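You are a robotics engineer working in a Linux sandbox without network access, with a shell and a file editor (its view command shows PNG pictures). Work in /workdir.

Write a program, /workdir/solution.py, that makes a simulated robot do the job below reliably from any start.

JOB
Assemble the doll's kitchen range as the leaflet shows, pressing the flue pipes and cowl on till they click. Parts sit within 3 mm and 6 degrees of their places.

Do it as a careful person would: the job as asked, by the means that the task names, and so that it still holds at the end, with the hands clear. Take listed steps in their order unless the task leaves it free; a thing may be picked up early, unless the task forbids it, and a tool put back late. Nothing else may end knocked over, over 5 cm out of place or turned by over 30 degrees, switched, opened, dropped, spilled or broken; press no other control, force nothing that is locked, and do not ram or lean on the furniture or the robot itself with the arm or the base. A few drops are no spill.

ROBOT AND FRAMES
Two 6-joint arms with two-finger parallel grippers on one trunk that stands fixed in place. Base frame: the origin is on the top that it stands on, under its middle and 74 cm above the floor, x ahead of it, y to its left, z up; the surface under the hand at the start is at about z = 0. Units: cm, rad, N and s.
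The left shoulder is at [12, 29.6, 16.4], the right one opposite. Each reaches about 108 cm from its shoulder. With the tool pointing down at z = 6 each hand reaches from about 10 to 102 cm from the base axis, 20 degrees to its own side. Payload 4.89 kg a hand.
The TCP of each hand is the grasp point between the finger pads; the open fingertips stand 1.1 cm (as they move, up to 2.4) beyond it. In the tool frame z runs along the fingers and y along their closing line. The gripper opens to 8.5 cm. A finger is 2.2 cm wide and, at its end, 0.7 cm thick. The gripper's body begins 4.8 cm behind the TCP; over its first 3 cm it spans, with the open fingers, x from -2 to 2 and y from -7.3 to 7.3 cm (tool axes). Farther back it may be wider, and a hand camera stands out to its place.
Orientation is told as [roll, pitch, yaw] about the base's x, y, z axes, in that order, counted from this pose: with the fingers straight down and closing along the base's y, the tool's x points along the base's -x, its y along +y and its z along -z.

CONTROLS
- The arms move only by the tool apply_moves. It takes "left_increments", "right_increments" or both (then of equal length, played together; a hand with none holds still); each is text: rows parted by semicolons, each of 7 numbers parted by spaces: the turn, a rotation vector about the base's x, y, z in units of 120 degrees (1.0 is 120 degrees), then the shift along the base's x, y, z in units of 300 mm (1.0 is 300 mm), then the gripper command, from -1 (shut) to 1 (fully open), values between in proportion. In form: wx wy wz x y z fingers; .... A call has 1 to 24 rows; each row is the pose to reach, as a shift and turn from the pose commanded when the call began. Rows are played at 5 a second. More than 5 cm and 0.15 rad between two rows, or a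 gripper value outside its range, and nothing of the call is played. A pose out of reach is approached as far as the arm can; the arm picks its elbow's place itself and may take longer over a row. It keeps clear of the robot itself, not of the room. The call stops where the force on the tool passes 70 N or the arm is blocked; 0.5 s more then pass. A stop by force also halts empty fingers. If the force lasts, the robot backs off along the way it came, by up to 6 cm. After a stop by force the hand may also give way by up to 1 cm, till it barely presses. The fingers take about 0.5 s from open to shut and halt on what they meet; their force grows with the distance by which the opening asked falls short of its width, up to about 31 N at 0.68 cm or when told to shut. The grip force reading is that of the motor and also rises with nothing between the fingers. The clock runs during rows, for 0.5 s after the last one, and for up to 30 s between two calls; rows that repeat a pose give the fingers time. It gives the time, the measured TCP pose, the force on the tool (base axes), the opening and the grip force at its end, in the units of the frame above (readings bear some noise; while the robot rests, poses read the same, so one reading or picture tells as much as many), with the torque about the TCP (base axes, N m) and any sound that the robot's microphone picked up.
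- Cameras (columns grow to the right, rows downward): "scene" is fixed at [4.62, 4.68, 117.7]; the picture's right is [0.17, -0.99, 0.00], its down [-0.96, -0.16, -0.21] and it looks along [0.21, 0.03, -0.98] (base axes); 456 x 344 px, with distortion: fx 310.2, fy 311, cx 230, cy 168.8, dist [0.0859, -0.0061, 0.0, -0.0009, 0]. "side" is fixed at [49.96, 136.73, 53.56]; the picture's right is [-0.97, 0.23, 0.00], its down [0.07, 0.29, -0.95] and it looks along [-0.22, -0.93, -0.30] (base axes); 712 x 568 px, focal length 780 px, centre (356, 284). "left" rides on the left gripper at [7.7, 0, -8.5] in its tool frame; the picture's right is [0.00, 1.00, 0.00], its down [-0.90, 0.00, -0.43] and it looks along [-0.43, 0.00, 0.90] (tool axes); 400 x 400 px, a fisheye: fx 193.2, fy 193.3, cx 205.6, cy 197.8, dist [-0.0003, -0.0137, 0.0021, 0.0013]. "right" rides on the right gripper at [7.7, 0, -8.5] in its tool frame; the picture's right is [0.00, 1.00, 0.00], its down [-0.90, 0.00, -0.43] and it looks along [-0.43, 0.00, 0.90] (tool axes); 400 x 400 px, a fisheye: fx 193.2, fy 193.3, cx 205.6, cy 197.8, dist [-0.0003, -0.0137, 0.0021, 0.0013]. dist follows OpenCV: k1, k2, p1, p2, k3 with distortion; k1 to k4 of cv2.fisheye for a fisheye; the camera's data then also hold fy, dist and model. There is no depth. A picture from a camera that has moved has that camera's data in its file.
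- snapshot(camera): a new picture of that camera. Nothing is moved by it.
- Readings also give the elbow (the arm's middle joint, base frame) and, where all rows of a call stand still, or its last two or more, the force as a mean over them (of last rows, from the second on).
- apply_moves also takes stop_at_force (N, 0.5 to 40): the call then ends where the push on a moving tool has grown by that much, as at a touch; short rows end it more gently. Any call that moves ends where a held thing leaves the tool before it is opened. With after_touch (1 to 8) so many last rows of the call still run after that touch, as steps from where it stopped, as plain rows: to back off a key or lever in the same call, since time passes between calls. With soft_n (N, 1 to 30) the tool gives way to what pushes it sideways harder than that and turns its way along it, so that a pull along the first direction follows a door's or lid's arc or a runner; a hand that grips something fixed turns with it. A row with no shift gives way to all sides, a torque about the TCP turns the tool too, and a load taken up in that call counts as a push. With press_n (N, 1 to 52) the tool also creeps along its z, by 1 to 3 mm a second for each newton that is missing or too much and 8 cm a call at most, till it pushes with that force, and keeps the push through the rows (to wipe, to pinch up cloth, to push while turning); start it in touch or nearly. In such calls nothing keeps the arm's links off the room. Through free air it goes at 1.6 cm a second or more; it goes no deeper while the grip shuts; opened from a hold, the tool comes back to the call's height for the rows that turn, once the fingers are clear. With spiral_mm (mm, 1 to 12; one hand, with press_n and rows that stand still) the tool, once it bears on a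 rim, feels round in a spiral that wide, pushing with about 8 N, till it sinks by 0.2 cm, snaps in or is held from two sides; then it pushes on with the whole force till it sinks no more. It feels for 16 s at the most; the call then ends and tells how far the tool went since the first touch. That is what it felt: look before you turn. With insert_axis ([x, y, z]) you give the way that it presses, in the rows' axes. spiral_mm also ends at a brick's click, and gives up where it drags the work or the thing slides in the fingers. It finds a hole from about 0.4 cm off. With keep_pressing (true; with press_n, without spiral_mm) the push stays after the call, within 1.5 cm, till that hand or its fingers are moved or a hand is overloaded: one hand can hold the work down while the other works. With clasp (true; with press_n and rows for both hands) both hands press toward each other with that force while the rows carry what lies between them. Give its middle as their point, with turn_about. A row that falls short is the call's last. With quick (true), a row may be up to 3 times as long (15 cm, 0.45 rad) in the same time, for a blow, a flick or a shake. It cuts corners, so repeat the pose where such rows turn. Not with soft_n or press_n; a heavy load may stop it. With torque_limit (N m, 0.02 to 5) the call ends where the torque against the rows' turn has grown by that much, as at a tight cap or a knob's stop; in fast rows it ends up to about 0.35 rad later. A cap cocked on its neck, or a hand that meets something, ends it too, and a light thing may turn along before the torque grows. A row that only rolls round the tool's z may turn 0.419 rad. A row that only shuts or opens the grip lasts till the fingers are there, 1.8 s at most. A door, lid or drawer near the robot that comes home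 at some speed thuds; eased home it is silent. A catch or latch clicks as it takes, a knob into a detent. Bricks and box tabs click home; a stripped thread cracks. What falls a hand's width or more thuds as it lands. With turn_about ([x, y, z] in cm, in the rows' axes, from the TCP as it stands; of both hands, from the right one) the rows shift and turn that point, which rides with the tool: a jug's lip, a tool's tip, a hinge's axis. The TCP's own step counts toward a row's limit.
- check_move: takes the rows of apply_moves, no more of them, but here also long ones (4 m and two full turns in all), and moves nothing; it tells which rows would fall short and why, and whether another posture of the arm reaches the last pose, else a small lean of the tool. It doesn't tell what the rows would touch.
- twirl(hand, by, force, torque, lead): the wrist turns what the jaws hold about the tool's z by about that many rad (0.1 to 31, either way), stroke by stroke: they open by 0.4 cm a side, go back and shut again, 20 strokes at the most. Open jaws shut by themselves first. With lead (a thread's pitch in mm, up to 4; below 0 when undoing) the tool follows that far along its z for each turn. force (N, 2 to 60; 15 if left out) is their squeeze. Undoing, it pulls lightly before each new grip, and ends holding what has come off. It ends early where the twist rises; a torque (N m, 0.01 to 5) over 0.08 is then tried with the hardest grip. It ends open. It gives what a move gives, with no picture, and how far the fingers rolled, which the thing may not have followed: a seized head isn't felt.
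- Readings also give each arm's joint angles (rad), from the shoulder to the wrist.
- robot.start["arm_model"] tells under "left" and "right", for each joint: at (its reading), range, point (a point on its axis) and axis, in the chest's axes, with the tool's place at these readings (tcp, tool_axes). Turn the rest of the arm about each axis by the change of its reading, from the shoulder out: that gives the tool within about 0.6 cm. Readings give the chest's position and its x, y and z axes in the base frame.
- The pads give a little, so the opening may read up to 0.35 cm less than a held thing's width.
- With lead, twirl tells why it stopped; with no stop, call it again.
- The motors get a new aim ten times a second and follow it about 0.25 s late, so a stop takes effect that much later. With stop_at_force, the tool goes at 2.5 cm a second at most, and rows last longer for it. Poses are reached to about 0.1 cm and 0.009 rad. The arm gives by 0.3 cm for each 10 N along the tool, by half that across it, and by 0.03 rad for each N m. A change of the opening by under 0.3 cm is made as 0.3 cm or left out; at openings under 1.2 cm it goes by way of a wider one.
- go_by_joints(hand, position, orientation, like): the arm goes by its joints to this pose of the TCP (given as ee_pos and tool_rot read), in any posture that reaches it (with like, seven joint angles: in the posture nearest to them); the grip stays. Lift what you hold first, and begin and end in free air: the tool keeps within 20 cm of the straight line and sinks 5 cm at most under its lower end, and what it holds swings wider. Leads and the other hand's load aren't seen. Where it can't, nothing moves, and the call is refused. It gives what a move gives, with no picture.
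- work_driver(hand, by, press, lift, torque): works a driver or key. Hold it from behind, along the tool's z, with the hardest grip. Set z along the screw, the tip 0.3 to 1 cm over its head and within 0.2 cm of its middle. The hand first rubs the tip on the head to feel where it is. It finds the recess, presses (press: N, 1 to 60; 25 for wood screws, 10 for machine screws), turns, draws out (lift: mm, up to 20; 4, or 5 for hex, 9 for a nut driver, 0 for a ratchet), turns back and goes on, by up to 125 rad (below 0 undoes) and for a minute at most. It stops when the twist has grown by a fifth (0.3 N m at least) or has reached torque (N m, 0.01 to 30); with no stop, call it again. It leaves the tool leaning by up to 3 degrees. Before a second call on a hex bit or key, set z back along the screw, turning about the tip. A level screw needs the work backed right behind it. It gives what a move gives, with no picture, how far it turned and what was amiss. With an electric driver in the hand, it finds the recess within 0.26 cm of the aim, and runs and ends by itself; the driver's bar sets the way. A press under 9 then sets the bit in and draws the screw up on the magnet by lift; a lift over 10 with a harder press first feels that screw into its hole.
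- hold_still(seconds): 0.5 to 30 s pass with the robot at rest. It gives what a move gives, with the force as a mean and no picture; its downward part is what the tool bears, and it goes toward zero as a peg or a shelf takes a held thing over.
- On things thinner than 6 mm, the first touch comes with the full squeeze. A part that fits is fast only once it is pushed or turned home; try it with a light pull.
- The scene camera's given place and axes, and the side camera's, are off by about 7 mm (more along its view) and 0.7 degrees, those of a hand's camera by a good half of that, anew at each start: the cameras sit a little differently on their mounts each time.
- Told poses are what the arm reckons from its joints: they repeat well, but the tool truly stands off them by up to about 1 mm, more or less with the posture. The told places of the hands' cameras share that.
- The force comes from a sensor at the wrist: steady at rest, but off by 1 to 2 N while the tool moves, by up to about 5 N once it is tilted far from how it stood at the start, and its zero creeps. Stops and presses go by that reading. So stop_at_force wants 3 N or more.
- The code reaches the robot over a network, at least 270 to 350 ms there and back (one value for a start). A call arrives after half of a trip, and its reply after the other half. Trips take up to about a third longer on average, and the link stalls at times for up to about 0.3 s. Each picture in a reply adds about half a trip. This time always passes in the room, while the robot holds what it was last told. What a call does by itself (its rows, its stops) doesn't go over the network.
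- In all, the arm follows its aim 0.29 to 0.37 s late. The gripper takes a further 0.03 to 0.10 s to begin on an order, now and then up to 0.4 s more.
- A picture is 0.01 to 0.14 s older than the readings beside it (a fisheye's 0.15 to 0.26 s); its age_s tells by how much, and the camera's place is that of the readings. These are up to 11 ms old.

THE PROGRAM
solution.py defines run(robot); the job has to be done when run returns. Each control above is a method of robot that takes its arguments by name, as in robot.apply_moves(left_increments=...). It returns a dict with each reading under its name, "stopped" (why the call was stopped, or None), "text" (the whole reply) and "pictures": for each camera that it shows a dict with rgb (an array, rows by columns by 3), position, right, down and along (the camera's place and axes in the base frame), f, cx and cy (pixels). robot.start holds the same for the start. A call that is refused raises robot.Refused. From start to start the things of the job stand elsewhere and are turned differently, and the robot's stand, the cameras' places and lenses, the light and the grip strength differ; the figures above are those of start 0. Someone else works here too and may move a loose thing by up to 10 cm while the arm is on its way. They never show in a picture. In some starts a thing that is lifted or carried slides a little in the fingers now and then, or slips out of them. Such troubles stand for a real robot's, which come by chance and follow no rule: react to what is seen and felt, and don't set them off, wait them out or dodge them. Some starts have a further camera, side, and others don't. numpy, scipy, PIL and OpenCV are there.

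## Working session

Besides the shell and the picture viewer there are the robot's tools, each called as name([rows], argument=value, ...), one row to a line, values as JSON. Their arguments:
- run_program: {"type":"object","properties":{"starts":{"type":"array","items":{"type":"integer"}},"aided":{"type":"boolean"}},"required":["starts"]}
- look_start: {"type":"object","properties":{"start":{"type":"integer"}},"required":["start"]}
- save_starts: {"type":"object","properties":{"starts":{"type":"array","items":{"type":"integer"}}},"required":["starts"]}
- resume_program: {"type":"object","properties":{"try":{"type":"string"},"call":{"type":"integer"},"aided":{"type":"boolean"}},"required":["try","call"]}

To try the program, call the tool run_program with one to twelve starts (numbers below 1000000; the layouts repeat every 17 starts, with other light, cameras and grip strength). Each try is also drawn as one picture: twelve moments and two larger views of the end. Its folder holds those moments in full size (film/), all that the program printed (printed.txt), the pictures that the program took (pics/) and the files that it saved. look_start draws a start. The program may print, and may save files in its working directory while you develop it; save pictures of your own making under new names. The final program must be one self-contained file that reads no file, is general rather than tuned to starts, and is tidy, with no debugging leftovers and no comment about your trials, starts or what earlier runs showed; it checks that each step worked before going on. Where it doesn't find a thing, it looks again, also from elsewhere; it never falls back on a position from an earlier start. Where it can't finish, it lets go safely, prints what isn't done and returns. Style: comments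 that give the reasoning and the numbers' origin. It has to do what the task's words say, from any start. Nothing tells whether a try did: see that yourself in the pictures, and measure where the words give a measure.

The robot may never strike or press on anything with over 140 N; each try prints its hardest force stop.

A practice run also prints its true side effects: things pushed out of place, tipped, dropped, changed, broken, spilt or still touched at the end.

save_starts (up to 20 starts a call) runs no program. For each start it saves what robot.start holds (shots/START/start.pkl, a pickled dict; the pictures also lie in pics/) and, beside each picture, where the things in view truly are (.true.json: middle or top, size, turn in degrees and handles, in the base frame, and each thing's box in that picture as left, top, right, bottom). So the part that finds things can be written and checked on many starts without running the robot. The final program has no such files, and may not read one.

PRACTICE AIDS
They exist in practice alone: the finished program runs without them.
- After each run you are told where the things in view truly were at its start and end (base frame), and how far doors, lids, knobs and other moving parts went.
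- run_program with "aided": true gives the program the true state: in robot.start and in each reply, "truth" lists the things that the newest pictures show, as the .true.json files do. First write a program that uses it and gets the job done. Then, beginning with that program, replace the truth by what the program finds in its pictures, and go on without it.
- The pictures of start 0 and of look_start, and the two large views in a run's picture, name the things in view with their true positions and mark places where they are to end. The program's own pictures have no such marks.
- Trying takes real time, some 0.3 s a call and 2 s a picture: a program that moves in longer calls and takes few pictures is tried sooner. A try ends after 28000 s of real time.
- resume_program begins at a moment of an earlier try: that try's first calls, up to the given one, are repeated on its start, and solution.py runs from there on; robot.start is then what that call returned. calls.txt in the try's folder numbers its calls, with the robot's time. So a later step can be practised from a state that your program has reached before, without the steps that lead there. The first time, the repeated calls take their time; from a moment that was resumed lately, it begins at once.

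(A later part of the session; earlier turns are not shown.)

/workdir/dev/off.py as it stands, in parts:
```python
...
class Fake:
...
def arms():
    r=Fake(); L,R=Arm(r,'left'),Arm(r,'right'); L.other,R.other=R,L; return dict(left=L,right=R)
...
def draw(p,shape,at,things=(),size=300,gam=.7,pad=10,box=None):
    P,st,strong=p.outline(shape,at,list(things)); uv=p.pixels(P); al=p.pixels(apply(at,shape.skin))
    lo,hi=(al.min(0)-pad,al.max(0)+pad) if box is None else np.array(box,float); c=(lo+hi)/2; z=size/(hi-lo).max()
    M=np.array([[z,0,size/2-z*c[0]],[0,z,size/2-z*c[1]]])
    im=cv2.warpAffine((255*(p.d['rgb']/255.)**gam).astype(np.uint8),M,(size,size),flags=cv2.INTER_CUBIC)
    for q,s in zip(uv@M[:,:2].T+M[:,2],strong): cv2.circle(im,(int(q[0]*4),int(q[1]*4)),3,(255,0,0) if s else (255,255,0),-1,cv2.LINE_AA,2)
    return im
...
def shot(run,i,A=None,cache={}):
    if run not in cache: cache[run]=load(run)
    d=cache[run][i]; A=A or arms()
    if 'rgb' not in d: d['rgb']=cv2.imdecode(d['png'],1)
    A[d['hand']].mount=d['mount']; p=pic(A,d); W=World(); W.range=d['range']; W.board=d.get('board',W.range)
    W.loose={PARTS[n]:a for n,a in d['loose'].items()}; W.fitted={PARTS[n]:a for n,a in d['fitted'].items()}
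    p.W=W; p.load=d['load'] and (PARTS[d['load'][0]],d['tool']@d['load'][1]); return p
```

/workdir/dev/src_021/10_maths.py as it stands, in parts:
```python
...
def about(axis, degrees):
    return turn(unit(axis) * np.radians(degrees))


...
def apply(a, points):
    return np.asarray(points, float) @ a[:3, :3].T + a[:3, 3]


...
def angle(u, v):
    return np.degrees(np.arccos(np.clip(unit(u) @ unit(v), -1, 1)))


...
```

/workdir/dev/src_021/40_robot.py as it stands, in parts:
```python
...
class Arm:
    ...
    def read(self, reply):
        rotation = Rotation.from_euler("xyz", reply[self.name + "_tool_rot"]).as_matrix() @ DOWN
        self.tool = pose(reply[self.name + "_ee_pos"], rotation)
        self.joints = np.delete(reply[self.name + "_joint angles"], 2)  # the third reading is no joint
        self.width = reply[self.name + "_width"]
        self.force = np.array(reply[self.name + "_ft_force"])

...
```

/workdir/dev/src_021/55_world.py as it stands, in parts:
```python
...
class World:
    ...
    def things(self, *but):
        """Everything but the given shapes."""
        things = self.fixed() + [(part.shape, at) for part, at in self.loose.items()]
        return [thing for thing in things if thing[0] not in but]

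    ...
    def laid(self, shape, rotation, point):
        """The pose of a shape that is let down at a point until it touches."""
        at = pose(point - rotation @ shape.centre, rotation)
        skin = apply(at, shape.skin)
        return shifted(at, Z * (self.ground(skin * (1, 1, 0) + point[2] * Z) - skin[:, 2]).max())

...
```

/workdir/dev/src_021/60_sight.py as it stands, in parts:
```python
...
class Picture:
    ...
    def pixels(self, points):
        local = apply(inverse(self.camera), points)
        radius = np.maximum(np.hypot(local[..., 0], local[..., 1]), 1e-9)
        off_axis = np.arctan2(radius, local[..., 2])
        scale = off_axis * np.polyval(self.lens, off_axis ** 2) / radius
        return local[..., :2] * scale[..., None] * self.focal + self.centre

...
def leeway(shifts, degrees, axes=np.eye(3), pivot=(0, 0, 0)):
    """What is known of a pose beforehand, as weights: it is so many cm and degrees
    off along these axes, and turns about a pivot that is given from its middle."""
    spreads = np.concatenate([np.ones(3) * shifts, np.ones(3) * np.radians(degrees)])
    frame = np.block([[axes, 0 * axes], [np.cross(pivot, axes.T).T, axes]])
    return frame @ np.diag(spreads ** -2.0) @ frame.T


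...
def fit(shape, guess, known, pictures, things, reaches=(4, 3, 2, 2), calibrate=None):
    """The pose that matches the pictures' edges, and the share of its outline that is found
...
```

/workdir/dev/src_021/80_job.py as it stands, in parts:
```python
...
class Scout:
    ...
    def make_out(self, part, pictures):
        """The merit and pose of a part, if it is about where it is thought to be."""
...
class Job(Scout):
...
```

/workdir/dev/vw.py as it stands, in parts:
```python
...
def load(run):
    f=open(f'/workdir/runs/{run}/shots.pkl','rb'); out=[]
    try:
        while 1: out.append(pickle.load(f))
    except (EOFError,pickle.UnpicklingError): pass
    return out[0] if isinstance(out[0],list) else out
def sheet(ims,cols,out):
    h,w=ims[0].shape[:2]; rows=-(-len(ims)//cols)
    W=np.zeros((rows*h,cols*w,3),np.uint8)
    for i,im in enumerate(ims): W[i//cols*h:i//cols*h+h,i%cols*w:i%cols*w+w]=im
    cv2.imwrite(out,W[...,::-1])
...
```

```bash
cd /workdir; cat dev/show.py; cat src/65_find.py; ./py dev/show.py "21/99:126,127,128,129,130,131,132,133,134,135,137,138:kettle"
```

```text
# show.py run:index[:part] ... -> /tmp/a.png, crops with the believed pose drawn
exec(open('dev/off.py').read())
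ims=[]; size=int(os.environ.get('S',300)); cols=int(os.environ.get('C',4))
for a in sys.argv[1:]:
    r,i,*n=a.split(':'); r=[d[14:] for d in glob.glob('/workdir/runs/%03d_start%s'%tuple([int(r.split('/')[0]),r.split('/')[1]]))][0]
    for j in i.split(','):
        p=shot(r,int(j)); W=p.W
        if n and n[0]=='all': ims.append(cv2.resize((255*(p.d['rgb']/255.)**.7).astype(np.uint8),(size,size),interpolation=cv2.INTER_CUBIC)); continue
        part=PARTS[n[0]] if n else p.load[0]
        at=p.load[1] if p.load and p.load[0] is part else W.loose[part] if part in W.loose else W.range@W.fitted.get(part,pose(part.seat))
        im=draw(p,part.shape,at,W.things(part.shape),size=size,pad=int(os.environ.get('P',20))); cv2.putText(im,j,(3,14),0,.5,(0,255,0),1); ims.append(im)
        t=p.d['truth'].get(TRUE[part.name]); print(r,j,p.d['tag'],t and (t['centre'],t['yaw'],t['tilt']))
sheet(ims,cols,'/tmp/a.png')
# --------------------------------------------------------------------------
# Finding: each pixel is likened to the kit's paints, and drawings of a part,
# in every way that it can lie, are matched to the patches of its paint.
# --------------------------------------------------------------------------

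# Mean and spread of each paint's tone, beside that of the table in the same
# light: the logarithms of brightness, of red over blue and of green over both.
TONES = {"table": ((0, 0, 0), (0.07, 0.02, 0.01)), "board": ((-0.23, 0.2, 0.04), (0.08, 0.02, 0.01)),
         "black": ((-1, -0.08, -0.02), (0.27, 0.07, 0.02)), "coal": ((-1.25, 0.15, -0.07), (0.27, 0.18, 0.04)),
         "silver": ((-0.2, -0.07, -0.01), (0.4, 0.06, 0.02)), "loaf": ((-0.46, 0.85, 0.08), (0.12, 0.1, 0.03)),
         "cream": ((0.02, 0.09, 0.03), (0.15, 0.04, 0.015)), "brass": ((-0.75, 1, 0.28), (0.35, 0.33, 0.1)),
         "copper": ((-0.7, 0.85, -0.05), (0.55, 0.35, 0.05)), "blue": ((-0.66, -0.64, 0), (0.25, 0.17, 0.03)),
         "lining": ((-1, 1.1, -0.08), (0.7, 0.45, 0.07)),
         "green": ((-1.3, -0.12, 0.3), (0.5, 0.1, 0.1)), "slate": ((-0.7, -0.03, -0.02), (0.25, 0.1, 0.03))}
PAINTS = list(TONES)[2:]
GROUNDS = {"table": 3, "board": 3, "slate": 3, "black": 10}  # what parts may lie on, and how much likelier it is than a part
ANY, SEEN = len(PAINTS), len(PAINTS) + 1  # two more layers of a picture's paints
EDGES_ALONE = 0.13  # edges alone agree more easily than edges and paints, by about so much
SEARCHED = ((-6, 54), (-58, 58))  # the table between the robot's bases, the leaflet and its edges


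def tone_of(colours):
    return np.log(colours + 8) @ np.float32([[1 / 3, 1, -0.5], [1 / 3, 0, 1], [1 / 3, -1, -0.5]])


def local_median(tone, counted, window):
    """The other pixels are set to the lowest and the highest value in turn, which doesn't sway it."""
    scale, level = np.float32([80, 200, 400]), np.median(tone[counted | ~counted.any()], axis=0)
    others = (np.cumsum(~counted).reshape(400, 400, 1) % 2) * 255
    coded = np.clip(np.where(counted[..., None], (tone - level) * scale + 128.5, others), 0, 255)
    return (cv2.medianBlur(np.uint8(coded), window) - np.float32(128)) / scale + level


def tones(picture, world):
    """The picture's tones with the light taken out, and masks of where each kind of bare ground would be seen."""
    pixels = np.stack(np.meshgrid(*[np.arange(0.5, 400, 2)] * 2), axis=-1).reshape(-1, 2)
    rays = picture.rays(pixels)
    depths, paints = first_hits([*world.fixed(), (picture.hand, picture.tool)], picture.eye, rays)
    paints[~picture.in_field(pixels) | picture.behind_arms(rays, depths)] = ""
    if world.range is None:
        paints[paints == "table"] = "board"
    masks = {ground: cv2.resize(np.uint8(paints == ground).reshape(200, 200), (400, 400), interpolation=cv2.INTER_NEAREST)
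             for ground in GROUNDS}
    tone = tone_of(picture.image)
    light = tone - masks["board"][..., None] * np.float32(TONES["board"][0])
    pale = cv2.erode(masks["table"] + masks["board"], np.ones((5, 5))) > 0
    rough = local_median(light, pale, 201)
    if world.range is not None:
        # Then over 10 cm, with dark pixels counted a quarter: the hob would fill most of that.
        counted = pale & ((light - rough)[..., 0] > -0.4) | pale & (np.arange(400) % 4 == 0)
        rough = local_median(light, counted, int(5 * picture.focal[0] / (picture.eye[2] + 2)) * 2 + 1)
    return tone - rough, masks


def paint_layers(picture, world):
    """For each pixel how like each paint it is, how unlike the ground, and whether it is seen."""
    if picture.paints is None:
        tone, masks = tones(picture, world)

        def density(mean, spread):
            return (1 + (((tone - np.float32(mean)) / np.float32(spread)) ** 2).sum(axis=-1) / 6) ** -4.5 / np.prod(spread)

        ground = 1e-9
        for name, mask in masks.items():
            mean, spread = TONES[name]
            shadow = density(np.add(mean, (-0.3, 0, 0)), np.multiply(spread, (2, 1.5, 1.5)))
            ground = ground + cv2.dilate(mask, np.ones((5, 5))) * GROUNDS[name] * (density(mean, spread) + shadow / 6)
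        each = np.dstack([density(*TONES[paint]) for paint in PAINTS])
        best = each.max(axis=-1, keepdims=True)
        painted = best / (best + ground[..., None])
        layers = np.dstack([painted * np.sqrt(each / best), painted, np.ones((400, 400))])
        picture.paints = np.uint8(255 * layers * cv2.erode(sum(masks.values()), np.ones((5, 5)))[..., None])
    return picture.paints


def layers_at(picture, world, points):
    column, row = np.moveaxis(np.clip(picture.pixels(points).round().astype(int), 0, 399), -1, 0)
    return paint_layers(picture, world)[row, column].astype(np.float32) / 255


class Patch:
    """The paints about a point of a picture, on a grid that suits a shape's size."""

    def __init__(self, picture, world, shape, middle, slide):
        self.shape, self.eye, self.slide = shape, picture.eye, slide
        cells = np.stack(np.meshgrid(*[np.arange(-18 - slide, 19 + slide)] * 2), axis=-1)
        self.grid = middle + (shape.radius + 0.4) / 17 * cells @ swing(Z, middle - self.eye)[:, :2].T
        self.layers = layers_at(picture, world, self.grid)
        self.rays = unit(self.grid[slide:slide + 37, slide:slide + 37].reshape(-1, 3) - self.eye)

    def match(self, at):
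        """Slides a drawing of the shape over the patch. Gives the best share of pixels that agree,
        among those in the drawing and the painted ones just outside it, and where that is."""
        paints = first_hits([(self.shape, at)], self.eye, self.rays)[1].reshape(37, 37)

        def overlap(layer, mask):
            return cv2.matchTemplate(np.ascontiguousarray(self.layers[..., layer]), np.float32(mask), cv2.TM_CCORR)

        inside = paints != ""
        filled = ndimage.binary_fill_holes(inside)
        ring = ndimage.binary_dilation(filled, iterations=3) & ~filled
        agree = sum(overlap(PAINTS.index(paint), paints == paint) for paint in np.unique(paints[inside]))
        share = agree / (0.7 * overlap(SEEN, inside) + 0.3 * inside.sum() + overlap(ANY, ring) + 1)
        row, column = np.unravel_index(share.argmax(), share.shape)
        return share.max(), self.grid[row + 18, column + 18]


def sighted(world, shape, rotation, eye, point):
    """The pose of a shape that lies on the line of sight through a point."""
    for _ in range(2):
        at = world.laid(shape, rotation, point)
        point = eye + (point - eye) * (apply(at, shape.centre)[2] - eye[2]) / (point[2] - eye[2])
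    return world.laid(shape, rotation, point)


def showing(pictures, point, things):
    """The pictures that show a point, the nearest first."""
    pictures = [p for p in pictures if np.linalg.norm(p.eye - point) < 42 and p.shows(point, things)]
    return sorted(pictures, key=lambda p: np.linalg.norm(p.eye - point))


def paint_map(pictures, world):
    """The paints as from above, at 0.4 cm a cell; near pictures count most."""
    grid = np.stack(np.meshgrid(*(np.arange(*span, 0.4) for span in SEARCHED), [1.6], indexing="ij"), axis=-1)[:, :, 0]
    total = sum(layers_at(p, world, grid) * (30 / np.linalg.norm(grid - p.eye, axis=-1, keepdims=True)) ** 10
                for p in pictures)
    return grid, total / (total[..., SEEN:] + 0.02)


def spots(shape, grid, layers):
    """Where there are patches of a shape's main paint that have about its size."""
    paint = layers[..., PAINTS.index(shape.paints[0])]
    heat = ndimage.gaussian_filter(paint, shape.radius) - 0.7 * ndimage.gaussian_filter(paint, 2.5 * shape.radius)
    peaks = (heat == ndimage.maximum_filter(heat, 7)) & (heat > 0.2 * heat.max()) & (heat > 0.02)
    return grid[peaks][np.argsort(-heat[peaks])[:12]]


def settle(part, guess, pictures, world, reaches=(4, 3, 2, 2)):
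    """Fits a loose part. Where that comes near to a way in which it can lie, it does lie so."""
    things, part = world.things(part.shape), part.plain
    shape = part.shape
    at, found = fit(shape, guess, leeway((0.5, 0.5, 0.15), (6, 6, 15)), pictures, things, reaches)
    lying = []
    for rest in rests(part):
        down = min(((at @ spin)[:3, :3] @ -rest[2] for spin in part.turns), key=lambda d: d[2])
        if down[2] < -0.5:
            lying += world.leanings(shape, swing(down, -Z) @ at[:3, :3], apply(at, shape.centre))
    guess = min(lying, key=lambda p: gap(p, at)[1], default=None)
    if guess is None or gap(guess, at)[1] > 35:
        return at, found
    slack = 0.5 if len(world.tilts(shape, apply(at, shape.centre), 30)) == 1 else 2
    snapped = fit(shape, guess, leeway((0.3, 0.3, 0.04), (slack, slack, 8)), pictures, things, (3, 2))
    return snapped if snapped[1] > found - 0.1 else (at, found)


def spun(part, at, pictures, things):
    """Turns a round part about its axis to where its wires stand out most from what lies
    beside them. The kettle is nearly a ball, so its bow and spout then tell its tilt as well."""
    if not part.wires:
        return at
    marks = np.vstack([apply(rod.at, spread(rod.half[2], 0.1)[:, None] * Z) for rod in part.wires])
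    spins = [pose(rotation=about(Z, a)) for a in range(360)]
    points, score = np.array([apply(at @ spin, marks) for spin in spins]), np.zeros(len(spins))
    for picture in pictures:
        away = (points - picture.eye).reshape(-1, 3)
        front = first_hits([(part.plain.shape, at), (picture.hand, picture.tool)], picture.eye, unit(away))[0]
        seen = (front > np.linalg.norm(away, axis=1)).reshape(len(spins), -1)
        tone = tone_of(cv2.remap(picture.image, np.float32(picture.pixels(points)), None, cv2.INTER_LINEAR))
        odd = (tone - ndimage.median_filter(tone, (51, 1, 1), mode="wrap")) / (0.1, 0.1, 0.02)
        score += (np.minimum(np.linalg.norm(odd, axis=2), 4) * seen).sum(axis=1) / np.linalg.norm(away[0]) ** 2
    at = at @ spins[ndimage.gaussian_filter1d(score, 2, mode="wrap").argmax()]
    if part.has_thick_wires:
        at = fit(part.figure, at, leeway((0.2, 0.2, 0.1), (4, 4, 2)), pictures, things, (6, 4, 3, 2, 2))[0]
    return at


def creases_found(shape, at, pictures, things):
    found = []
    for picture in pictures:
        points, steps, plain = picture.outline(shape, at, things)
        if np.count_nonzero(plain == 0):
            misses, sure = picture.edges_beside(points[plain == 0], steps[plain == 0], 2)
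            found += list(sure * np.exp(-0.5 * misses ** 2))
    return np.mean(found) if found else 1.0


def merit(part, at, found, pictures, world):
    """How well a pose explains the pictures' paints and edges, from 0 to 1. Some
    parts look much the same upside down, and few do lie so: that counts for less."""
    shape = part.plain.shape
    paint = np.mean([Patch(p, world, shape, apply(at, shape.centre), 1).match(at)[0] for p in pictures])
    usual = at[2, 2] > 0.6 or part.is_door or "pipe" in part.name
    if usual and part.name == "ash pan":  # only the creases of its hollow tell its top from its bottom
        paint *= min(1, creases_found(shape, at, pictures, world.things(shape)) / 0.55)
    skin = apply(at, shape.skin)
    lies = abs((skin[:, 2] - world.ground(skin)).min()) < 0.3
    return paint * (0.3 + 0.7 * found) * (1 if usual else 0.85) * (1 if lies else 0.75)


def recognise(part, point, pictures, world):
    """The merit and pose of a part, if it is the thing that lies at about this point."""
    plain, shape, pictures = part.plain, part.plain.shape, showing(pictures, point, world.fixed())[:3]
    if not pictures:
        return 0.0, None
    patch, tries = Patch(pictures[0], world, shape, point, 12), []
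    for rest, tilt in itertools.product(rests(plain), world.tilts(shape, point, 14)):
        matches = [(*patch.match(sighted(world, shape, tilt @ rotation, patch.eye, point)), tilt @ rotation)
                   for rotation in headings(plain, rest)]
        shares = np.array([match[0] for match in matches])
        peaks = np.flatnonzero(shares == ndimage.maximum_filter1d(shares, 3, mode="wrap"))
        tries += [(*matches[i], rest is rests(plain)[0]) for i in peaks[np.argsort(-shares[peaks])[:4]]]
    tries.sort(key=lambda t: -t[0])
    results = [(0.0, None)]
    for share, where, rotation, _ in [t for t in tries if t[3]][:2] + [t for t in tries if not t[3]][:4]:
        if share > max(0.2, 0.7 * tries[0][0]):
            at, found = settle(part, sighted(world, shape, rotation, patch.eye, where), pictures, world)
            results.append((merit(part, at, found, pictures, world), at))
    return max(results, key=lambda r: r[0])


def find_range(pictures):
    """The range's rough pose: it is the only green thing on the table, and it faces the robot."""
    world = World()
    grid, layers = paint_map(pictures, world)
    heat = ndimage.gaussian_filter(layers[..., PAINTS.index("green")], 10)
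    point = grid.reshape(-1, 3)[heat.argmax()]
    picture = min(pictures, key=lambda p: np.linalg.norm(p.eye - point))
    height = BOARD_TOP + RANGE.centre[2]

    def at_height(p):
        return picture.eye + (p - picture.eye) * (height - picture.eye[2]) / (p[2] - picture.eye[2])

    def standing(p, yaw):
        return pose(at_height(p) - about(Z, yaw) @ RANGE.centre, about(Z, yaw))

    patch = Patch(picture, world, RANGE, at_height(point), 12)
    share, where, yaw = max(((*patch.match(standing(point, yaw)), yaw) for yaw in range(-40, 41, 5)), key=lambda t: t[0])
    for p in pictures:
        p.paints = None  # they were worked out without the board
    return standing(where, yaw) if share > 0.4 else None


def in_holder(part, guess, pictures, world, least_yellow):
    """The merit and pose of a door, if it stands at about this pose or the other way round. Its faces
    then look like the board, so its edges tell, and the yellow of its knob which way it faces."""
    shape, middle = part.shape, apply(guess, part.shape.solids[0].at[:3, 3])
    views = showing(pictures, middle + Z, world.fixed())[:4]

    def yellowness(at):
        spot, total = apply(at, part.pinches[0].point), 0
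        for p in views:
            if shape.paints[shape.cast(apply(inverse(at), p.eye), unit([spot - p.eye]) @ at[:3, :3])[1][0]] == "brass":
                ring = np.array([swing(Z, spot - p.eye) @ about(Z, a) @ X for a in range(0, 360, 45)])
                pixels = np.float32(p.pixels(spot + np.array([0.2 * ring, 0.9 * ring])))
                inner, outer = tone_of(cv2.remap(p.image, pixels, None, cv2.INTER_LINEAR)) @ (0, 1, 3)
                total += np.percentile(inner, 75) - np.median(outer) - 0.25
        return total

    guess = max(guess, turned(guess, about(Z, 180), middle), key=yellowness)
    at, found = fit(shape, guess, leeway((0.1, 0.2, 0.03), (0.5, 1.5, 0.7)), views, world.things(shape), (3, 3, 2, 2))
    return (found - EDGES_ALONE, at) if views and yellowness(at) > least_yellow else (0.0, None)


def identify(parts, pictures, world):
    """Enters the parts that the pictures show. Parts of one paint can pass
    for each other, so the places are shared out for the best sum of merits."""
    grid, layers = paint_map(pictures, world)
    places, claims = [], {}
    for row, part in enumerate(parts):
        results = [recognise(part, point, pictures, world) for point in spots(part.shape, grid, layers)]
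        results += [in_holder(part, world.board @ pose(holder.centre * (1, 1, 0)), pictures, world, 0.2)
                    for holder, slot in HOLDERS.items() if part.is_door and 0 < slot - 2 * part.shape.high[1] < 0.5]
        for score, at in results:
            if score > 0.2:
                middle = apply(at, part.shape.centre)
                column = next((i for i, p in enumerate(places) if np.linalg.norm(p - middle) < 1.6), len(places))
                places[column:column + 1] = [middle]
                claims[row, column] = max(claims.get((row, column), (0, None)), (score, at), key=lambda r: r[0])
    merits = np.array([[claims.get((row, column), [0])[0] for column in range(len(places))] for row in range(len(parts))])
    for row, column in sorted(zip(*linear_sum_assignment(-merits ** 2)), key=lambda pair: -merits[pair]):
        others = [(part.shape, at) for part, at in world.loose.items()]
        if merits[row, column] and distances(others, places[column][None], 2)[0] > 0.9:
            world.loose[parts[row]] = claims[row, column][1]
            world.met.add(parts[row].name)


021_start99 126 look<inspect<find<fit_part None
021_start99 127 look<inspect<find<fit_part None
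021_start99 128 look<inspect<find<fit_part None
021_start99 129 take<fit_part<assemble<run None
021_start99 130 measure_load<ease_in<insert<fit_part None
021_start99 131 look<check<settle_in<fit_part None
021_start99 132 look<check<settle_in<fit_part None
021_start99 133 look<check<settle_in<fit_part None
021_start99 134 look<check<settle_in<fit_part None
021_start99 135 look<inspect<find<fit_part None
021_start99 137 look<inspect<find<fit_part None
021_start99 138 look<inspect<find<fit_part None
```

View /tmp/a.png

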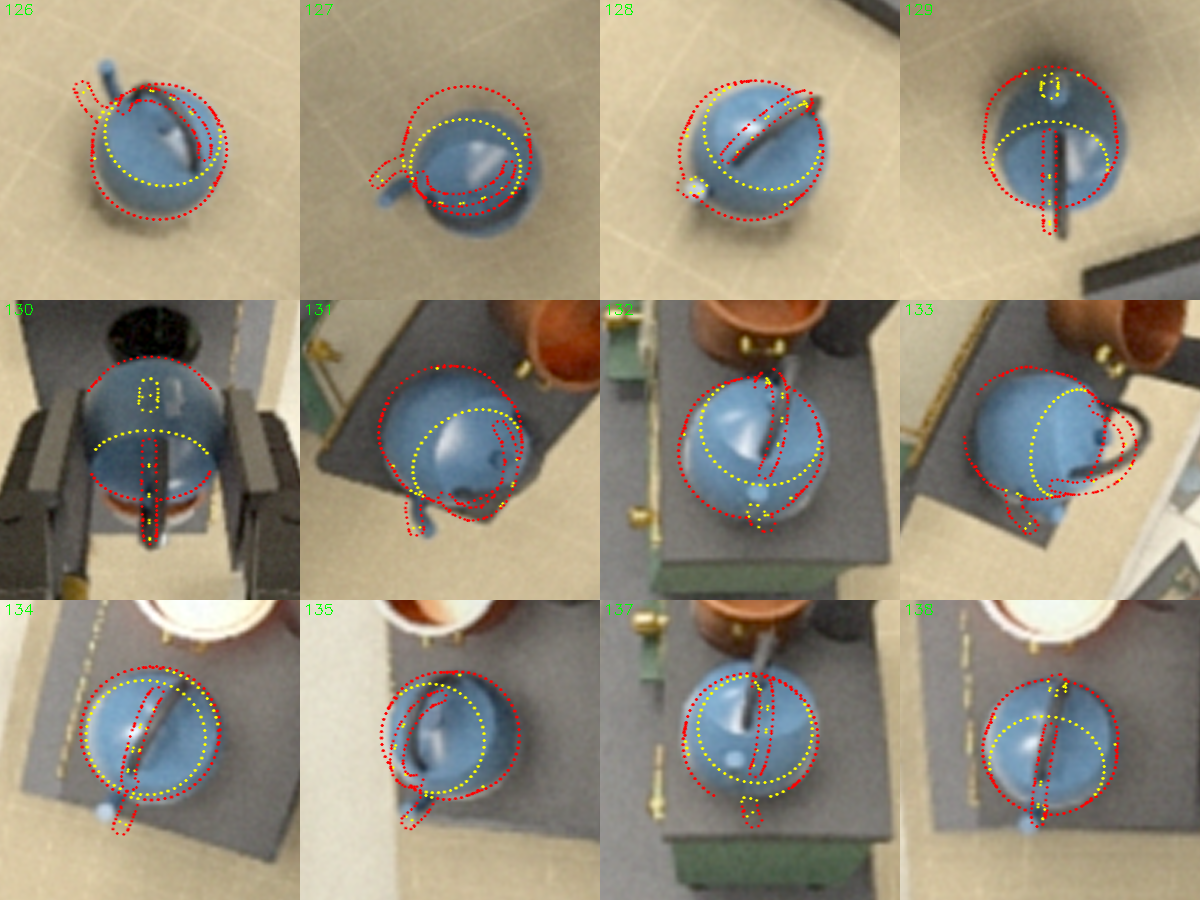

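```bash
cd /workdir; cat > /tmp/t2.py <<'EOF'
exec(open('dev/off.py').read())
run='021_start99'; D=load(run); part=PARTS['kettle']
for i in (125,126,127,128,129,130):
    p=shot(run,i,None,{run:D}) if 0 else shot(run,i); W=p.W
    at=W.loose.get(part)
    if at is not None: print(i,apply(at,part.shape.centre),'tilt',angle(at[:3,2],Z),'yaw',np.degrees(np.arctan2(at[1,0],at[0,0])),p.arm.name,p.eye)
pics=[shot(run,i) for i in (126,127,128,129)]; W=pics[-1].W; at=W.loose[part]; ims=[]
for lw in (leeway((0.3,0.3,0.04),(0.5,0.5,8)),leeway(0.5,20)):
    a,f=fit(part.figure,at,lw,pics,W.things(part.shape),(10,8,6,4,3,2,2)); print(f,apply(a,part.shape.centre),angle(a[:3,2],Z),np.degrees(np.arctan2(a[1,0],a[0,0])))
    ims+=[draw(p,part.shape,a,W.things(part.shape),size=300,pad=20) for p in pics]
ims+=[cv2.resize(p.d['rgb'],(300,300)) for p in pics]
sheet(ims,4,'/tmp/a.png')
EOF
./py /tmp/t2.py; cat src/60_sight.py
```

```text
125 [27.249 -8.374  2.871] tilt 0.6446793423495589 yaw -1.9977898444453166 right [21.262  5.559 24.179]
126 [27.249 -8.374  2.871] tilt 0.6446793423495589 yaw -1.9977898444453166 right [34.034 -5.927 18.268]
127 [26.856 -8.401  2.314] tilt 1.599126054232813 yaw -21.341639668673984 right [21.351 -3.763 17.697]
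128 [27.06  -8.34   2.745] tilt 2.1470083178376687 yaw -24.29721505314608 right [ 25.752 -15.458  18.17 ]
129 [27.371 -8.352  2.656] tilt 1.0630097828369953 yaw -25.765940129756256 right [ 23.036 -16.875  13.765]
0.5202297411997655 [27.323 -8.265  2.593] 2.163376538551792 -27.44335258038988
0.5017976621601505 [27.312 -8.225  2.467] 6.527207693935149 -28.205812622107672
# --------------------------------------------------------------------------
# Measuring: a shape's edges are drawn into the pictures, and its pose is
# moved until they lie on the edges that are seen there.
# --------------------------------------------------------------------------

def first_hits(things, eye, rays):
    """Depth and paint of the nearest thing along each unit ray."""
    depths, paints = np.full(len(rays), np.inf), np.full(len(rays), "", dtype="U8")
    for shape, at in things:
        ahead = apply(at, shape.centre) - eye
        near = np.flatnonzero(ahead @ ahead - np.maximum(rays @ ahead, 0) ** 2 < shape.radius ** 2)
        if len(near):
            depth, member = shape.cast(apply(inverse(at), eye), rays[near] @ at[:3, :3])
            nearer = depth < depths[near]
            depths[near[nearer]], paints[near[nearer]] = depth[nearer], shape.paints[member[nearer]]
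    return depths, paints


class Picture:
    """A new picture of a hand's camera, with the robot as it stood."""

    def __init__(self, arm):
        data = arm.robot.snapshot(camera=arm.name)["pictures"][arm.name]
        self.arm, self.tool = arm, arm.tool
        self.hand = hand_shape(round(arm.width, 1))
        self.robot = np.vstack([arm.balls(arm.tool, WIDE)[:32], arm.other.balls(arm.other.tool, WIDE), POLE[3:]])
        self.focal, self.centre = np.array([data["f"], data["fy"]]), np.array([data["cx"], data["cy"]])
        self.lens = [*np.array(data["dist"])[::-1], 1.0]
        self.image = cv2.GaussianBlur(data["rgb"].astype(np.float32), (0, 0), 0.6)
        self.grain = 1 + 3 * np.median(np.linalg.norm(np.diff(self.image[60:220, 80:320], axis=0), axis=2))
        self.paints = None  # worked out when parts are sought in it

    @property
    def camera(self):
        return self.tool @ self.arm.mount

    @property
    def eye(self):
        return self.camera[:3, 3]

    def pixels(self, points):
        local = apply(inverse(self.camera), points)
        radius = np.maximum(np.hypot(local[..., 0], local[..., 1]), 1e-9)
        off_axis = np.arctan2(radius, local[..., 2])
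        scale = off_axis * np.polyval(self.lens, off_axis ** 2) / radius
        return local[..., :2] * scale[..., None] * self.focal + self.centre

    def rays(self, pixels):
        flat = (pixels - self.centre) / self.focal
        off_axis = radius = np.maximum(np.linalg.norm(flat, axis=1), 1e-9)
        for _ in range(3):
            off_axis = radius / np.polyval(self.lens, off_axis ** 2)
        return np.column_stack([flat * (np.sin(off_axis) / radius)[:, None], np.cos(off_axis)]) @ self.camera[:3, :3].T

    def in_field(self, pixels):
        """Within the lens's circle, and above the rows that the hand's body fills."""
        return (np.linalg.norm(pixels - self.centre, axis=-1) < 200) & np.all((pixels > 4) & (pixels < [395, 330]), axis=-1)

    def behind_arms(self, rays, depths):
        ahead = self.robot[:, :3] - self.eye
        along = rays @ ahead.T
        return np.any((along > 0) & (along < depths[:, None])
                      & ((ahead ** 2).sum(axis=1) - along ** 2 < self.robot[:, 3] ** 2), axis=1)

    def shows(self, point, things):
        rays, depths = unit([point - self.eye]), np.array([np.linalg.norm(point - self.eye)])
        return (self.in_field(self.pixels(point)) and not self.behind_arms(rays, depths)[0]
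                and first_hits([*things, (self.hand, self.tool)], self.eye, rays)[0][0] > depths[0] - 1)

    def outline(self, shape, at, things):
        """The edge points that should be seen: where they are, the step of one pixel
        across each edge, and how plain it is: 0 a crease, 1 a change of paint, 2 the silhouette."""
        points, tangents = shape.edges(apply(inverse(at), self.eye))
        kept = np.abs(shape.distance(points)) < 0.02
        points, tangents = apply(at, points[kept]), tangents[kept] @ at[:3, :3].T
        depths = np.linalg.norm(points - self.eye, axis=1)
        rays = (points - self.eye) / depths[:, None]
        across = np.cross(rays, tangents)
        kept = (self.in_field(self.pixels(points)) & (np.linalg.norm(across, axis=1) > 0.25)
                & (first_hits([(shape, at)], self.eye, rays)[0] > depths - 0.03) & ~self.behind_arms(rays, depths))
        points, depths = points[kept], depths[kept]
        steps = unit(across[kept]) * (depths / self.focal[0])[:, None]
        # Within 2.5 pixels of something in front, that thing's edge would be taken for this one.
        kept, sides = np.ones(len(points), bool), []
        for sign in (-1, 1):
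            kept &= first_hits(things, self.eye, unit(points + 2.5 * sign * steps - self.eye))[0] > depths - 0.25
            kept &= first_hits([(self.hand, self.tool)], self.eye, unit(points + 3 * sign * steps - self.eye))[0] > 50
            eye, rays = apply(inverse(at), self.eye), unit(points + 0.6 * sign * steps - self.eye) @ at[:3, :3]
            depth, member = shape.cast(eye, rays)
            paint, depth = np.where(np.isfinite(depth), shape.paints[member], ""), np.minimum(depth, 100)
            sides.append((paint, depth, shape.normals(eye + rays * depth[:, None], member)))
        (paint_a, depth_a, normal_a), (paint_b, depth_b, normal_b) = sides
        plain = (paint_a != paint_b) * (1 + ((paint_a == "") | (paint_b == "")))
        creased = (paint_a != "") & (((normal_a * normal_b).sum(axis=1) < 0.8) | (np.abs(depth_a - depth_b) > 0.5))
        kept &= (plain > 0) | creased
        return points[kept], steps[kept], plain[kept]

    def edges_beside(self, points, steps, reach):
        """For each point, how many steps off the likeliest edge lies, and how sure that edge is (0 to 1)."""
        pixels = self.pixels(points)
        across = self.pixels(points + steps) - pixels
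        offsets = np.arange(-reach - 1, reach + 1.01, 0.5)
        line = pixels[:, None] + offsets[:, None] * across[:, None]
        profile = sum(cv2.remap(self.image, (line + aside * across[:, None, ::-1] * [1, -1]).astype(np.float32),
                                None, cv2.INTER_CUBIC) for aside in (-1.2, 0, 1.2)) / 3
        slope = np.linalg.norm(profile[:, 2:] - profile[:, :-2], axis=2)
        before, here, after = slope[:, :-2], slope[:, 1:-1], slope[:, 2:]
        merit = (here >= np.maximum(before, after)) * here ** 0.7 * np.exp(-0.5 * (offsets[2:-2] / (0.6 * reach)) ** 2)
        best = np.arange(len(points)), merit.argmax(axis=1)
        before, here, after = before[best], here[best], after[best]
        peak = 0.25 * np.clip((before - after) / np.minimum(before - 2 * here + after, -1e-6), -1, 1)
        return offsets[2:-2][best[1]] + peak, (merit[best] > 0) * here ** 2 / (here ** 2 + self.grain ** 2)


def leeway(shifts, degrees, axes=np.eye(3), pivot=(0, 0, 0)):
    """What is known of a pose beforehand, as weights: it is so many cm and degrees
    off along these axes, and turns about a pivot that is given from its middle."""
    spreads = np.concatenate([np.ones(3) * shifts, np.ones(3) * np.radians(degrees)])
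    frame = np.block([[axes, 0 * axes], [np.cross(pivot, axes.T).T, axes]])
    return frame @ np.diag(spreads ** -2.0) @ frame.T


# Told poses are off by up to 1 mm with the posture, so no one picture counts for more than this.
POSTURE = np.linalg.inv(leeway(0.03, 0.15))


def fit(shape, guess, known, pictures, things, reaches=(4, 3, 2, 2), calibrate=None):
    """The pose that matches the pictures' edges, and the share of its outline that is found
    there. With an arm to calibrate, the place of that arm's camera is fitted along with it."""
    at, found, prior = guess, [], np.zeros((12, 12))
    prior[:6, :6], prior[6:, 6:] = known, leeway(0.4, 0.6) if calibrate else leeway(1e-4, 1e-4)
    for reach in reaches:
        centre, found, views = apply(at, shape.centre), [], []
        for picture in pictures:
            points, steps, plain = picture.outline(shape, at, things)
            if np.count_nonzero(plain) < 5:
                continue
            misses, sure = picture.edges_beside(points, steps, reach)
            found.append((sure * np.exp(-0.5 * misses ** 2))[plain > 0])
            normals, axes = steps / (steps ** 2).sum(axis=1)[:, None], picture.tool[:3, :3]
            lever = np.cross(axes.T, centre - picture.eye).T
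            # Faint edges count once the plain ones are close.
            views.append((np.hstack([normals, np.cross(points - centre, normals)]), misses,
                          sure * (plain >= min(2, reach - 3)),
                          np.hstack([np.eye(6), -np.block([[axes, lever], [0 * axes, axes]])])))
        back = np.concatenate([twist(at, guess, shape.centre),
                               twist(calibrate.mount, MOUNT, np.zeros(3)) if calibrate else np.zeros(6)])
        change = np.zeros(12)
        for width in (2 * reach, reach, 0.6 * reach - 0.5, 0.6 * reach - 0.5):
            weights, pull = prior.copy(), prior @ back
            for slopes, misses, sure, chain in views:
                # Edges are good to 0.3 pixels, and about three neighbours share their error.
                trust = sure / (3 * 0.3 ** 2) / (1 + ((misses - slopes @ chain @ change) / width) ** 2) ** 2
                own = slopes.T @ (slopes * trust[:, None])
                softened = chain.T @ np.linalg.inv(np.eye(6) + own @ POSTURE)
                weights += softened @ own @ chain
                pull += softened @ slopes.T @ (trust * misses)
            change = np.linalg.solve(weights, pull)
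        at = twisted(at, change[:6], shape.centre)
        if calibrate:
            calibrate.mount = twisted(calibrate.mount, change[6:], np.zeros(3))
    return at, float(np.concatenate(found).mean()) if found else 0.0
```

View /tmp/a.png

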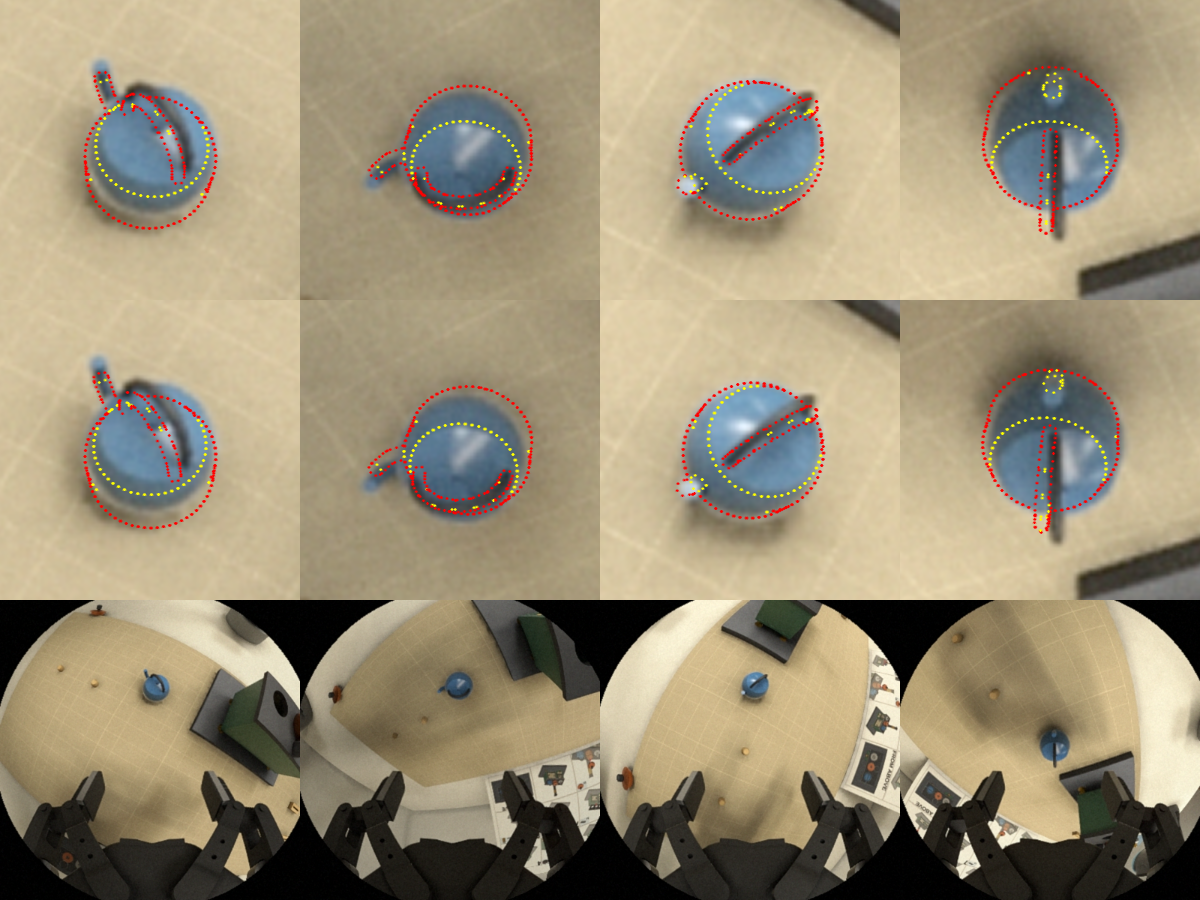

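```bash
cd /workdir; cat > /tmp/t2.py <<'EOF'
exec(open('dev/off.py').read())
run='021_start99'; D=load(run); part=PARTS['kettle']
print(part.shape.centre,part.plain.shape.centre,part.shape.low,part.shape.high)
pics=[shot(run,i) for i in (126,127,128,129)]; W=pics[-1].W; ims=[]
at=W.laid(part.shape,about(Z,-23),np.array([27.1,-8.4,3.0])); print(at[:3,3])
for shape in (part.plain.shape,part.figure):
    a,f=fit(shape,at,leeway((0.3,0.3,0.01),(0.1,0.1,3)),pics,W.things(part.shape),(3,2,2)); print(f,apply(a,part.shape.centre),angle(a[:3,2],Z),np.degrees(np.arctan2(a[1,0],a[0,0])))
ims+=[draw(p,part.shape,a,W.things(part.shape),size=320,pad=8) for p in pics]
class E:
    pass
for p in pics:
    c=p.pixels(apply(a,part.shape.centre)).round().astype(int); ims.append(cv2.resize(p.d['rgb'][c[1]-32:c[1]+32,c[0]-32:c[0]+32],(320,320),interpolation=cv2.INTER_CUBIC))
sheet(ims,4,'/tmp/a.png')
EOF
./py /tmp/t2.py; grep -h "kettle" runs/021_*/log.txt | grep -E "inspect|check" | cut -c1-100 | awk '{$1="";$2="";$3="";print}' | paste - - - | column -t -s$'\t' | head -30
```

```text
[ 0.001 -0.383  2.082] [0.001 0.    1.39 ] [-1.598 -2.365  0.   ] [1.6   1.6   4.165]
[27.249 -8.047  0.9  ]
0.5833865724316402 [27.238 -8.29   2.968] 0.02117124694072756 -23.00041563120285
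0.6331898423807036 [27.23  -8.283  2.967] 0.045635589636081615 -23.379761856894156bash: column: command not found
```

View /tmp/a.png

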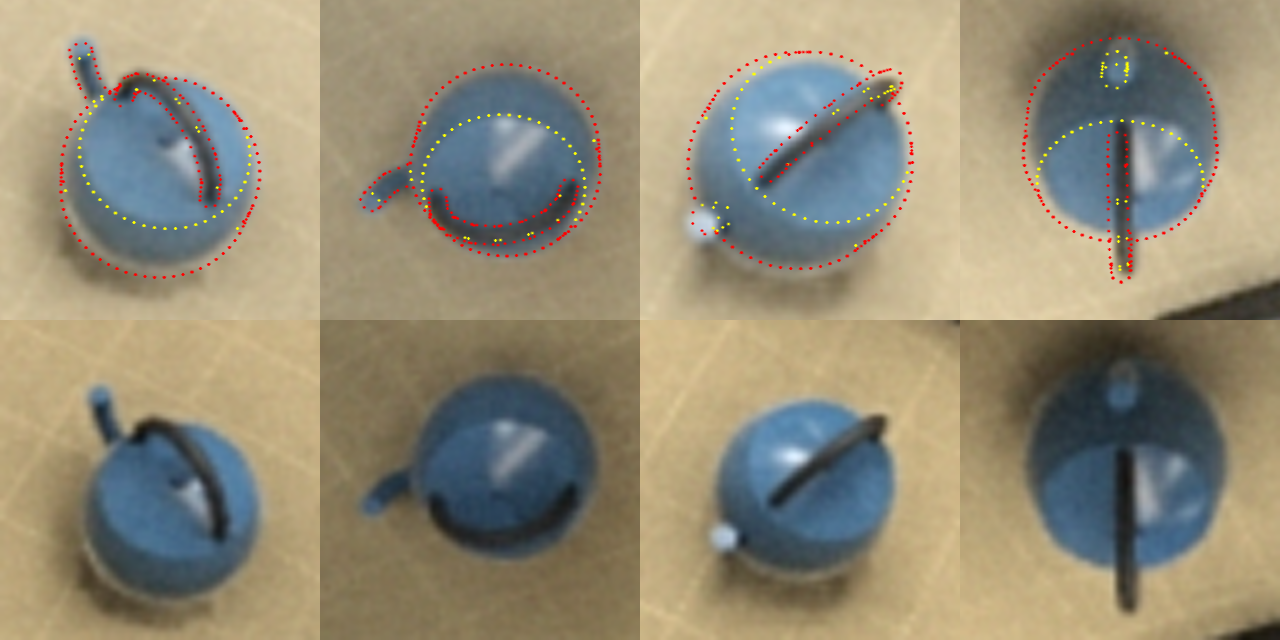

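```bash
cd /workdir; sed -n 12,60p dev/off.py; cat dev/t_check.py; ls runs | cut -c1-3 | uniq -c | tail -8 | tr '\n' ' '; df -h /workdir | tail -1
```

```text
NAME={'fire grate':'grate','glowing coal heap':'coal','loaf tin':'loaf tin','ash pan':'ash pan','fire door panel':'fire door','oven door panel':'oven door','hob plate':'hob','hotplate cover':'cover','stew pot':'pot','stew pot lid':'lid','tiny kettle':'kettle','long flue pipe':'long pipe','brass flue pipe':'brass pipe','flue cowl':'cowl'}
class Fake:
    def __init__(s): s.start=pickle.load(open('/workdir/shots/0/start.pkl','rb'))
    def snapshot(s,camera): return dict(pictures={camera:s.d})
def arms():
    r=Fake(); L,R=Arm(r,'left'),Arm(r,'right'); L.other,R.other=R,L; return dict(left=L,right=R)
def pic(A,d):
    a=A[d['hand']]; a.robot.d=d; a.tool=d['tool']; a.width=d['width']; a.other.tool=a.other.parked; p=Picture(a); p.d=d; return p
def pics(run,A,tags):
    return [pic(A,d) for d in load(run) if d['tag'].split(':')[0] in tags]
def draw(p,shape,at,things=(),size=300,gam=.7,pad=10,box=None):
    P,st,strong=p.outline(shape,at,list(things)); uv=p.pixels(P); al=p.pixels(apply(at,shape.skin))
    lo,hi=(al.min(0)-pad,al.max(0)+pad) if box is None else np.array(box,float); c=(lo+hi)/2; z=size/(hi-lo).max()
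    M=np.array([[z,0,size/2-z*c[0]],[0,z,size/2-z*c[1]]])
    im=cv2.warpAffine((255*(p.d['rgb']/255.)**gam).astype(np.uint8),M,(size,size),flags=cv2.INTER_CUBIC)
    for q,s in zip(uv@M[:,:2].T+M[:,2],strong): cv2.circle(im,(int(q[0]*4),int(q[1]*4)),3,(255,0,0) if s else (255,255,0),-1,cv2.LINE_AA,2)
    return im
K=kit(); PARTS={p.name:p for p in K}; TRUE={v:k for k,v in NAME.items()}
def shot(run,i,A=None,cache={}):
    if run not in cache: cache[run]=load(run)
    d=cache[run][i]; A=A or arms()
    if 'rgb' not in d: d['rgb']=cv2.imdecode(d['png'],1)
    A[d['hand']].mount=d['mount']; p=pic(A,d); W=World(); W.range=d['range']; W.board=d.get('board',W.range)
    W.loose={PARTS[n]:a for n,a in d['loose'].items()}; W.fitted={PARTS[n]:a for n,a in d['fitted'].items()}
    p.W=W; p.load=d['load'] and (PARTS[d['load'][0]],d['tool']@d['load'][1]); return p
# t_check.py part...: Job.check on saved pictures against the truth
exec(open('dev/kdims.py').read().split("if __name__")[0])
runs=[d[14:] for d in sorted(glob.glob('/workdir/runs/%s_*'%os.environ.get('R','020')))]
def fm(v): return '[%5.2f %5.2f %5.2f|%5.1f %5.1f %5.1f]'%(*v[:3],*np.degrees(v[3:]))
def note(*a):
    if a[0]=='check': global last; last='%.2f %.2f %s'%(a[2],a[3],fm(a[4]))
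for name in sys.argv[1:]:
  part=PARTS[name]
  for run,g in groups(part.name,runs):
    ps,W,fr,seat,t=prepare(run,g[:4 if part.wires else 2],part); J=Job(Fake()); J.world=W; it=iter(ps); J.look=lambda *a: [p for p in [next(it,None)] if p]
    try: r=J.check(part)
    except Trouble as e: r=e
    print(name,run[1:3],run[9:],g[0],'yaw %4d tilt %2d'%((t['yaw']+180)%180-90,t['tilt']),last,r,flush=True)
      2 014       1 015       1 016      12 017      12 018       1 019      12 020      12 021 /dev/vda        252G  6.4G   75G   8% /
```

```bash
cd /workdir; cat > dev/t_kettle.py <<'EOF'
# first look at the kettle: make_out on the inspection pictures, then the hover fit, against the truth
exec(open('dev/off.py').read())
if os.environ.get('X'): exec(open(os.environ['X']).read())
T21={85:(43.6,5.9,-128),86:(27.6,-18.5,19),87:(46.4,-14.3,171),88:(44.8,3.7,-111),89:(47.0,-6.9,84),90:(32.8,-13.7,94),92:(36.6,-16.4,-101),93:(29.6,-32.7,8),96:(45.4,-8.0,18),99:(27.1,-8.4,-113),100:(41.6,-25.4,-104)}
part=PARTS['kettle']
def err(at,t): c=apply(at,part.shape.centre); return '[%5.2f %5.2f %5.2f|%4.1f %6.1f]'%(c[0]-t[0],c[1]-t[1],c[2]-2.98,angle(at[:3,2],Z),(np.degrees(np.arctan2(at[1,0],at[0,0]))-t[2]-90+180)%360-180)
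for R in sys.argv[1:]:
  for run in [d[14:] for d in sorted(glob.glob('/workdir/runs/%s_*'%R))]:
    D=load(run)
    h=next((i for i,d in enumerate(D) if d['tag'].startswith('take') and 'kettle' in d['loose'] and i+1<len(D) and D[i+1]['load'] and D[i+1]['load'][0]=='kettle'),None)
    if h is None: continue
    g=h
    while D[g-1]['tag'].startswith('look<inspect'): g-=1
    t=D[h]['truth'].get('tiny kettle'); t=(*t['centre'][:2],t['yaw']) if t else T21.get(int(run[9:]))
    A=arms(); ps=[shot(run,i,A,{run:D}) for i in range(g,h+1)]; J=Job(Fake()); W=J.world=ps[0].W
    for n in range(1,len(ps)):
        s,at=J.make_out(part,ps[:n])
        if at is not None: W.loose[part]=at
    at=W.loose[part]
    a2,f=fit(part.figure,at,leeway((0.15,0.15,0.04),(0.7,0.7,3)),ps[-1:],W.things(part.shape))
    print(run[1:3],run[9:].ljust(3),len(ps)-1,'%.2f'%s,err(at,t),'%.2f'%f,err(a2,t),flush=True)
EOF
(./py dev/t_kettle.py 020 > /tmp/o1 2>&1 & ./py dev/t_kettle.py 021 > /tmp/o2 2>&1; wait); cat /tmp/o1 /tmp/o2
```

```text
20 51  3 0.55 [-0.03  0.05 -0.36| 1.4   -0.1] 0.76 [-0.21 -0.15 -0.37| 1.2   -1.0]
20 52  3 0.62 [-0.01  0.04 -0.29| 1.3    0.0] 0.77 [ 0.09  0.09 -0.28| 1.4   -0.3]
20 54  3 0.61 [-0.02  0.08 -0.25| 0.6    0.2] 0.81 [-0.06 -0.18 -0.30| 0.8   -0.1]
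20 58  3 0.61 [ 0.11 -0.00 -0.35| 0.7   -0.4] 0.80 [ 0.02 -0.19 -0.41| 0.6   -0.4]
20 59  3 0.64 [-0.01 -0.04 -0.26| 1.6   -0.4] 0.85 [ 0.13 -0.07 -0.30| 1.4   -0.1]
20 61  3 0.59 [-0.02  0.08 -0.22| 0.4    0.1] 0.79 [ 0.20  0.11 -0.28| 1.4    0.2]
20 64  3 0.63 [-0.04  0.05 -0.24| 0.7   -0.2] 0.85 [ 0.12 -0.08 -0.29| 1.2   -0.2]
20 67  3 0.52 [ 0.01  0.05 -0.49| 1.5   -2.7] 0.84 [ 0.17  0.14 -0.49| 0.2    0.4]
20 70  3 0.58 [ 0.06 -0.13 -0.41| 3.8   -0.8] 0.79 [-0.09 -0.01 -0.39| 2.1    0.2]
20 74  3 0.58 [-0.08 -0.01 -0.32| 1.3   -0.1] 0.82 [ 0.07 -0.04 -0.34| 1.6   -0.7]
20 77  3 0.60 [-0.05  0.07 -0.23| 1.4    0.2] 0.74 [-0.28 -0.15 -0.31| 1.2    0.3]
21 100 3 0.62 [ 0.06 -0.02 -0.28| 0.9   -0.2] 0.83 [ 0.06  0.12 -0.26| 1.0   -0.4]
21 85  3 0.54 [-0.10  0.03 -0.50| 3.7    1.6] 0.83 [ 0.12  0.30 -0.52| 2.6   -0.4]
21 86  4 0.57 [-0.04 -0.06 -0.55| 0.7    1.2] 0.75 [-0.21  0.01 -0.48| 1.1    0.9]
21 87  3 0.60 [ 0.14 -0.06 -0.39| 2.5   -0.2] 0.79 [-0.07 -0.01 -0.36| 0.9   -0.5]
21 88  3 0.61 [-0.07 -0.04 -0.26| 1.0   -0.3] 0.84 [-0.06  0.14 -0.27| 0.7   -0.5]
21 89  3 0.59 [ 0.07 -0.07 -0.25| 1.6   -0.2] 0.77 [ 0.17 -0.24 -0.29| 2.4    0.5]
21 90  4 0.60 [-0.02 -0.19 -0.60| 0.9   -0.1] 0.82 [-0.00 -0.27 -0.57| 2.0   -0.2]
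21 92  4 0.59 [ 0.02 -0.02 -0.34| 1.3   -0.6] 0.82 [ 0.08  0.26 -0.33| 1.1    0.1]
21 93  3 0.63 [ 0.07 -0.08 -0.43| 1.5    0.9] 0.82 [ 0.13 -0.03 -0.45| 1.0   -1.3]
21 96  3 0.61 [-0.08 -0.00 -0.20| 0.5   -0.2] 0.75 [ 0.08  0.09 -0.26| 1.7   -0.4]
21 99  3 0.55 [ 0.27  0.05 -0.32| 1.1   -2.8] 0.68 [ 0.24  0.34 -0.37| 0.9    8.7]
```

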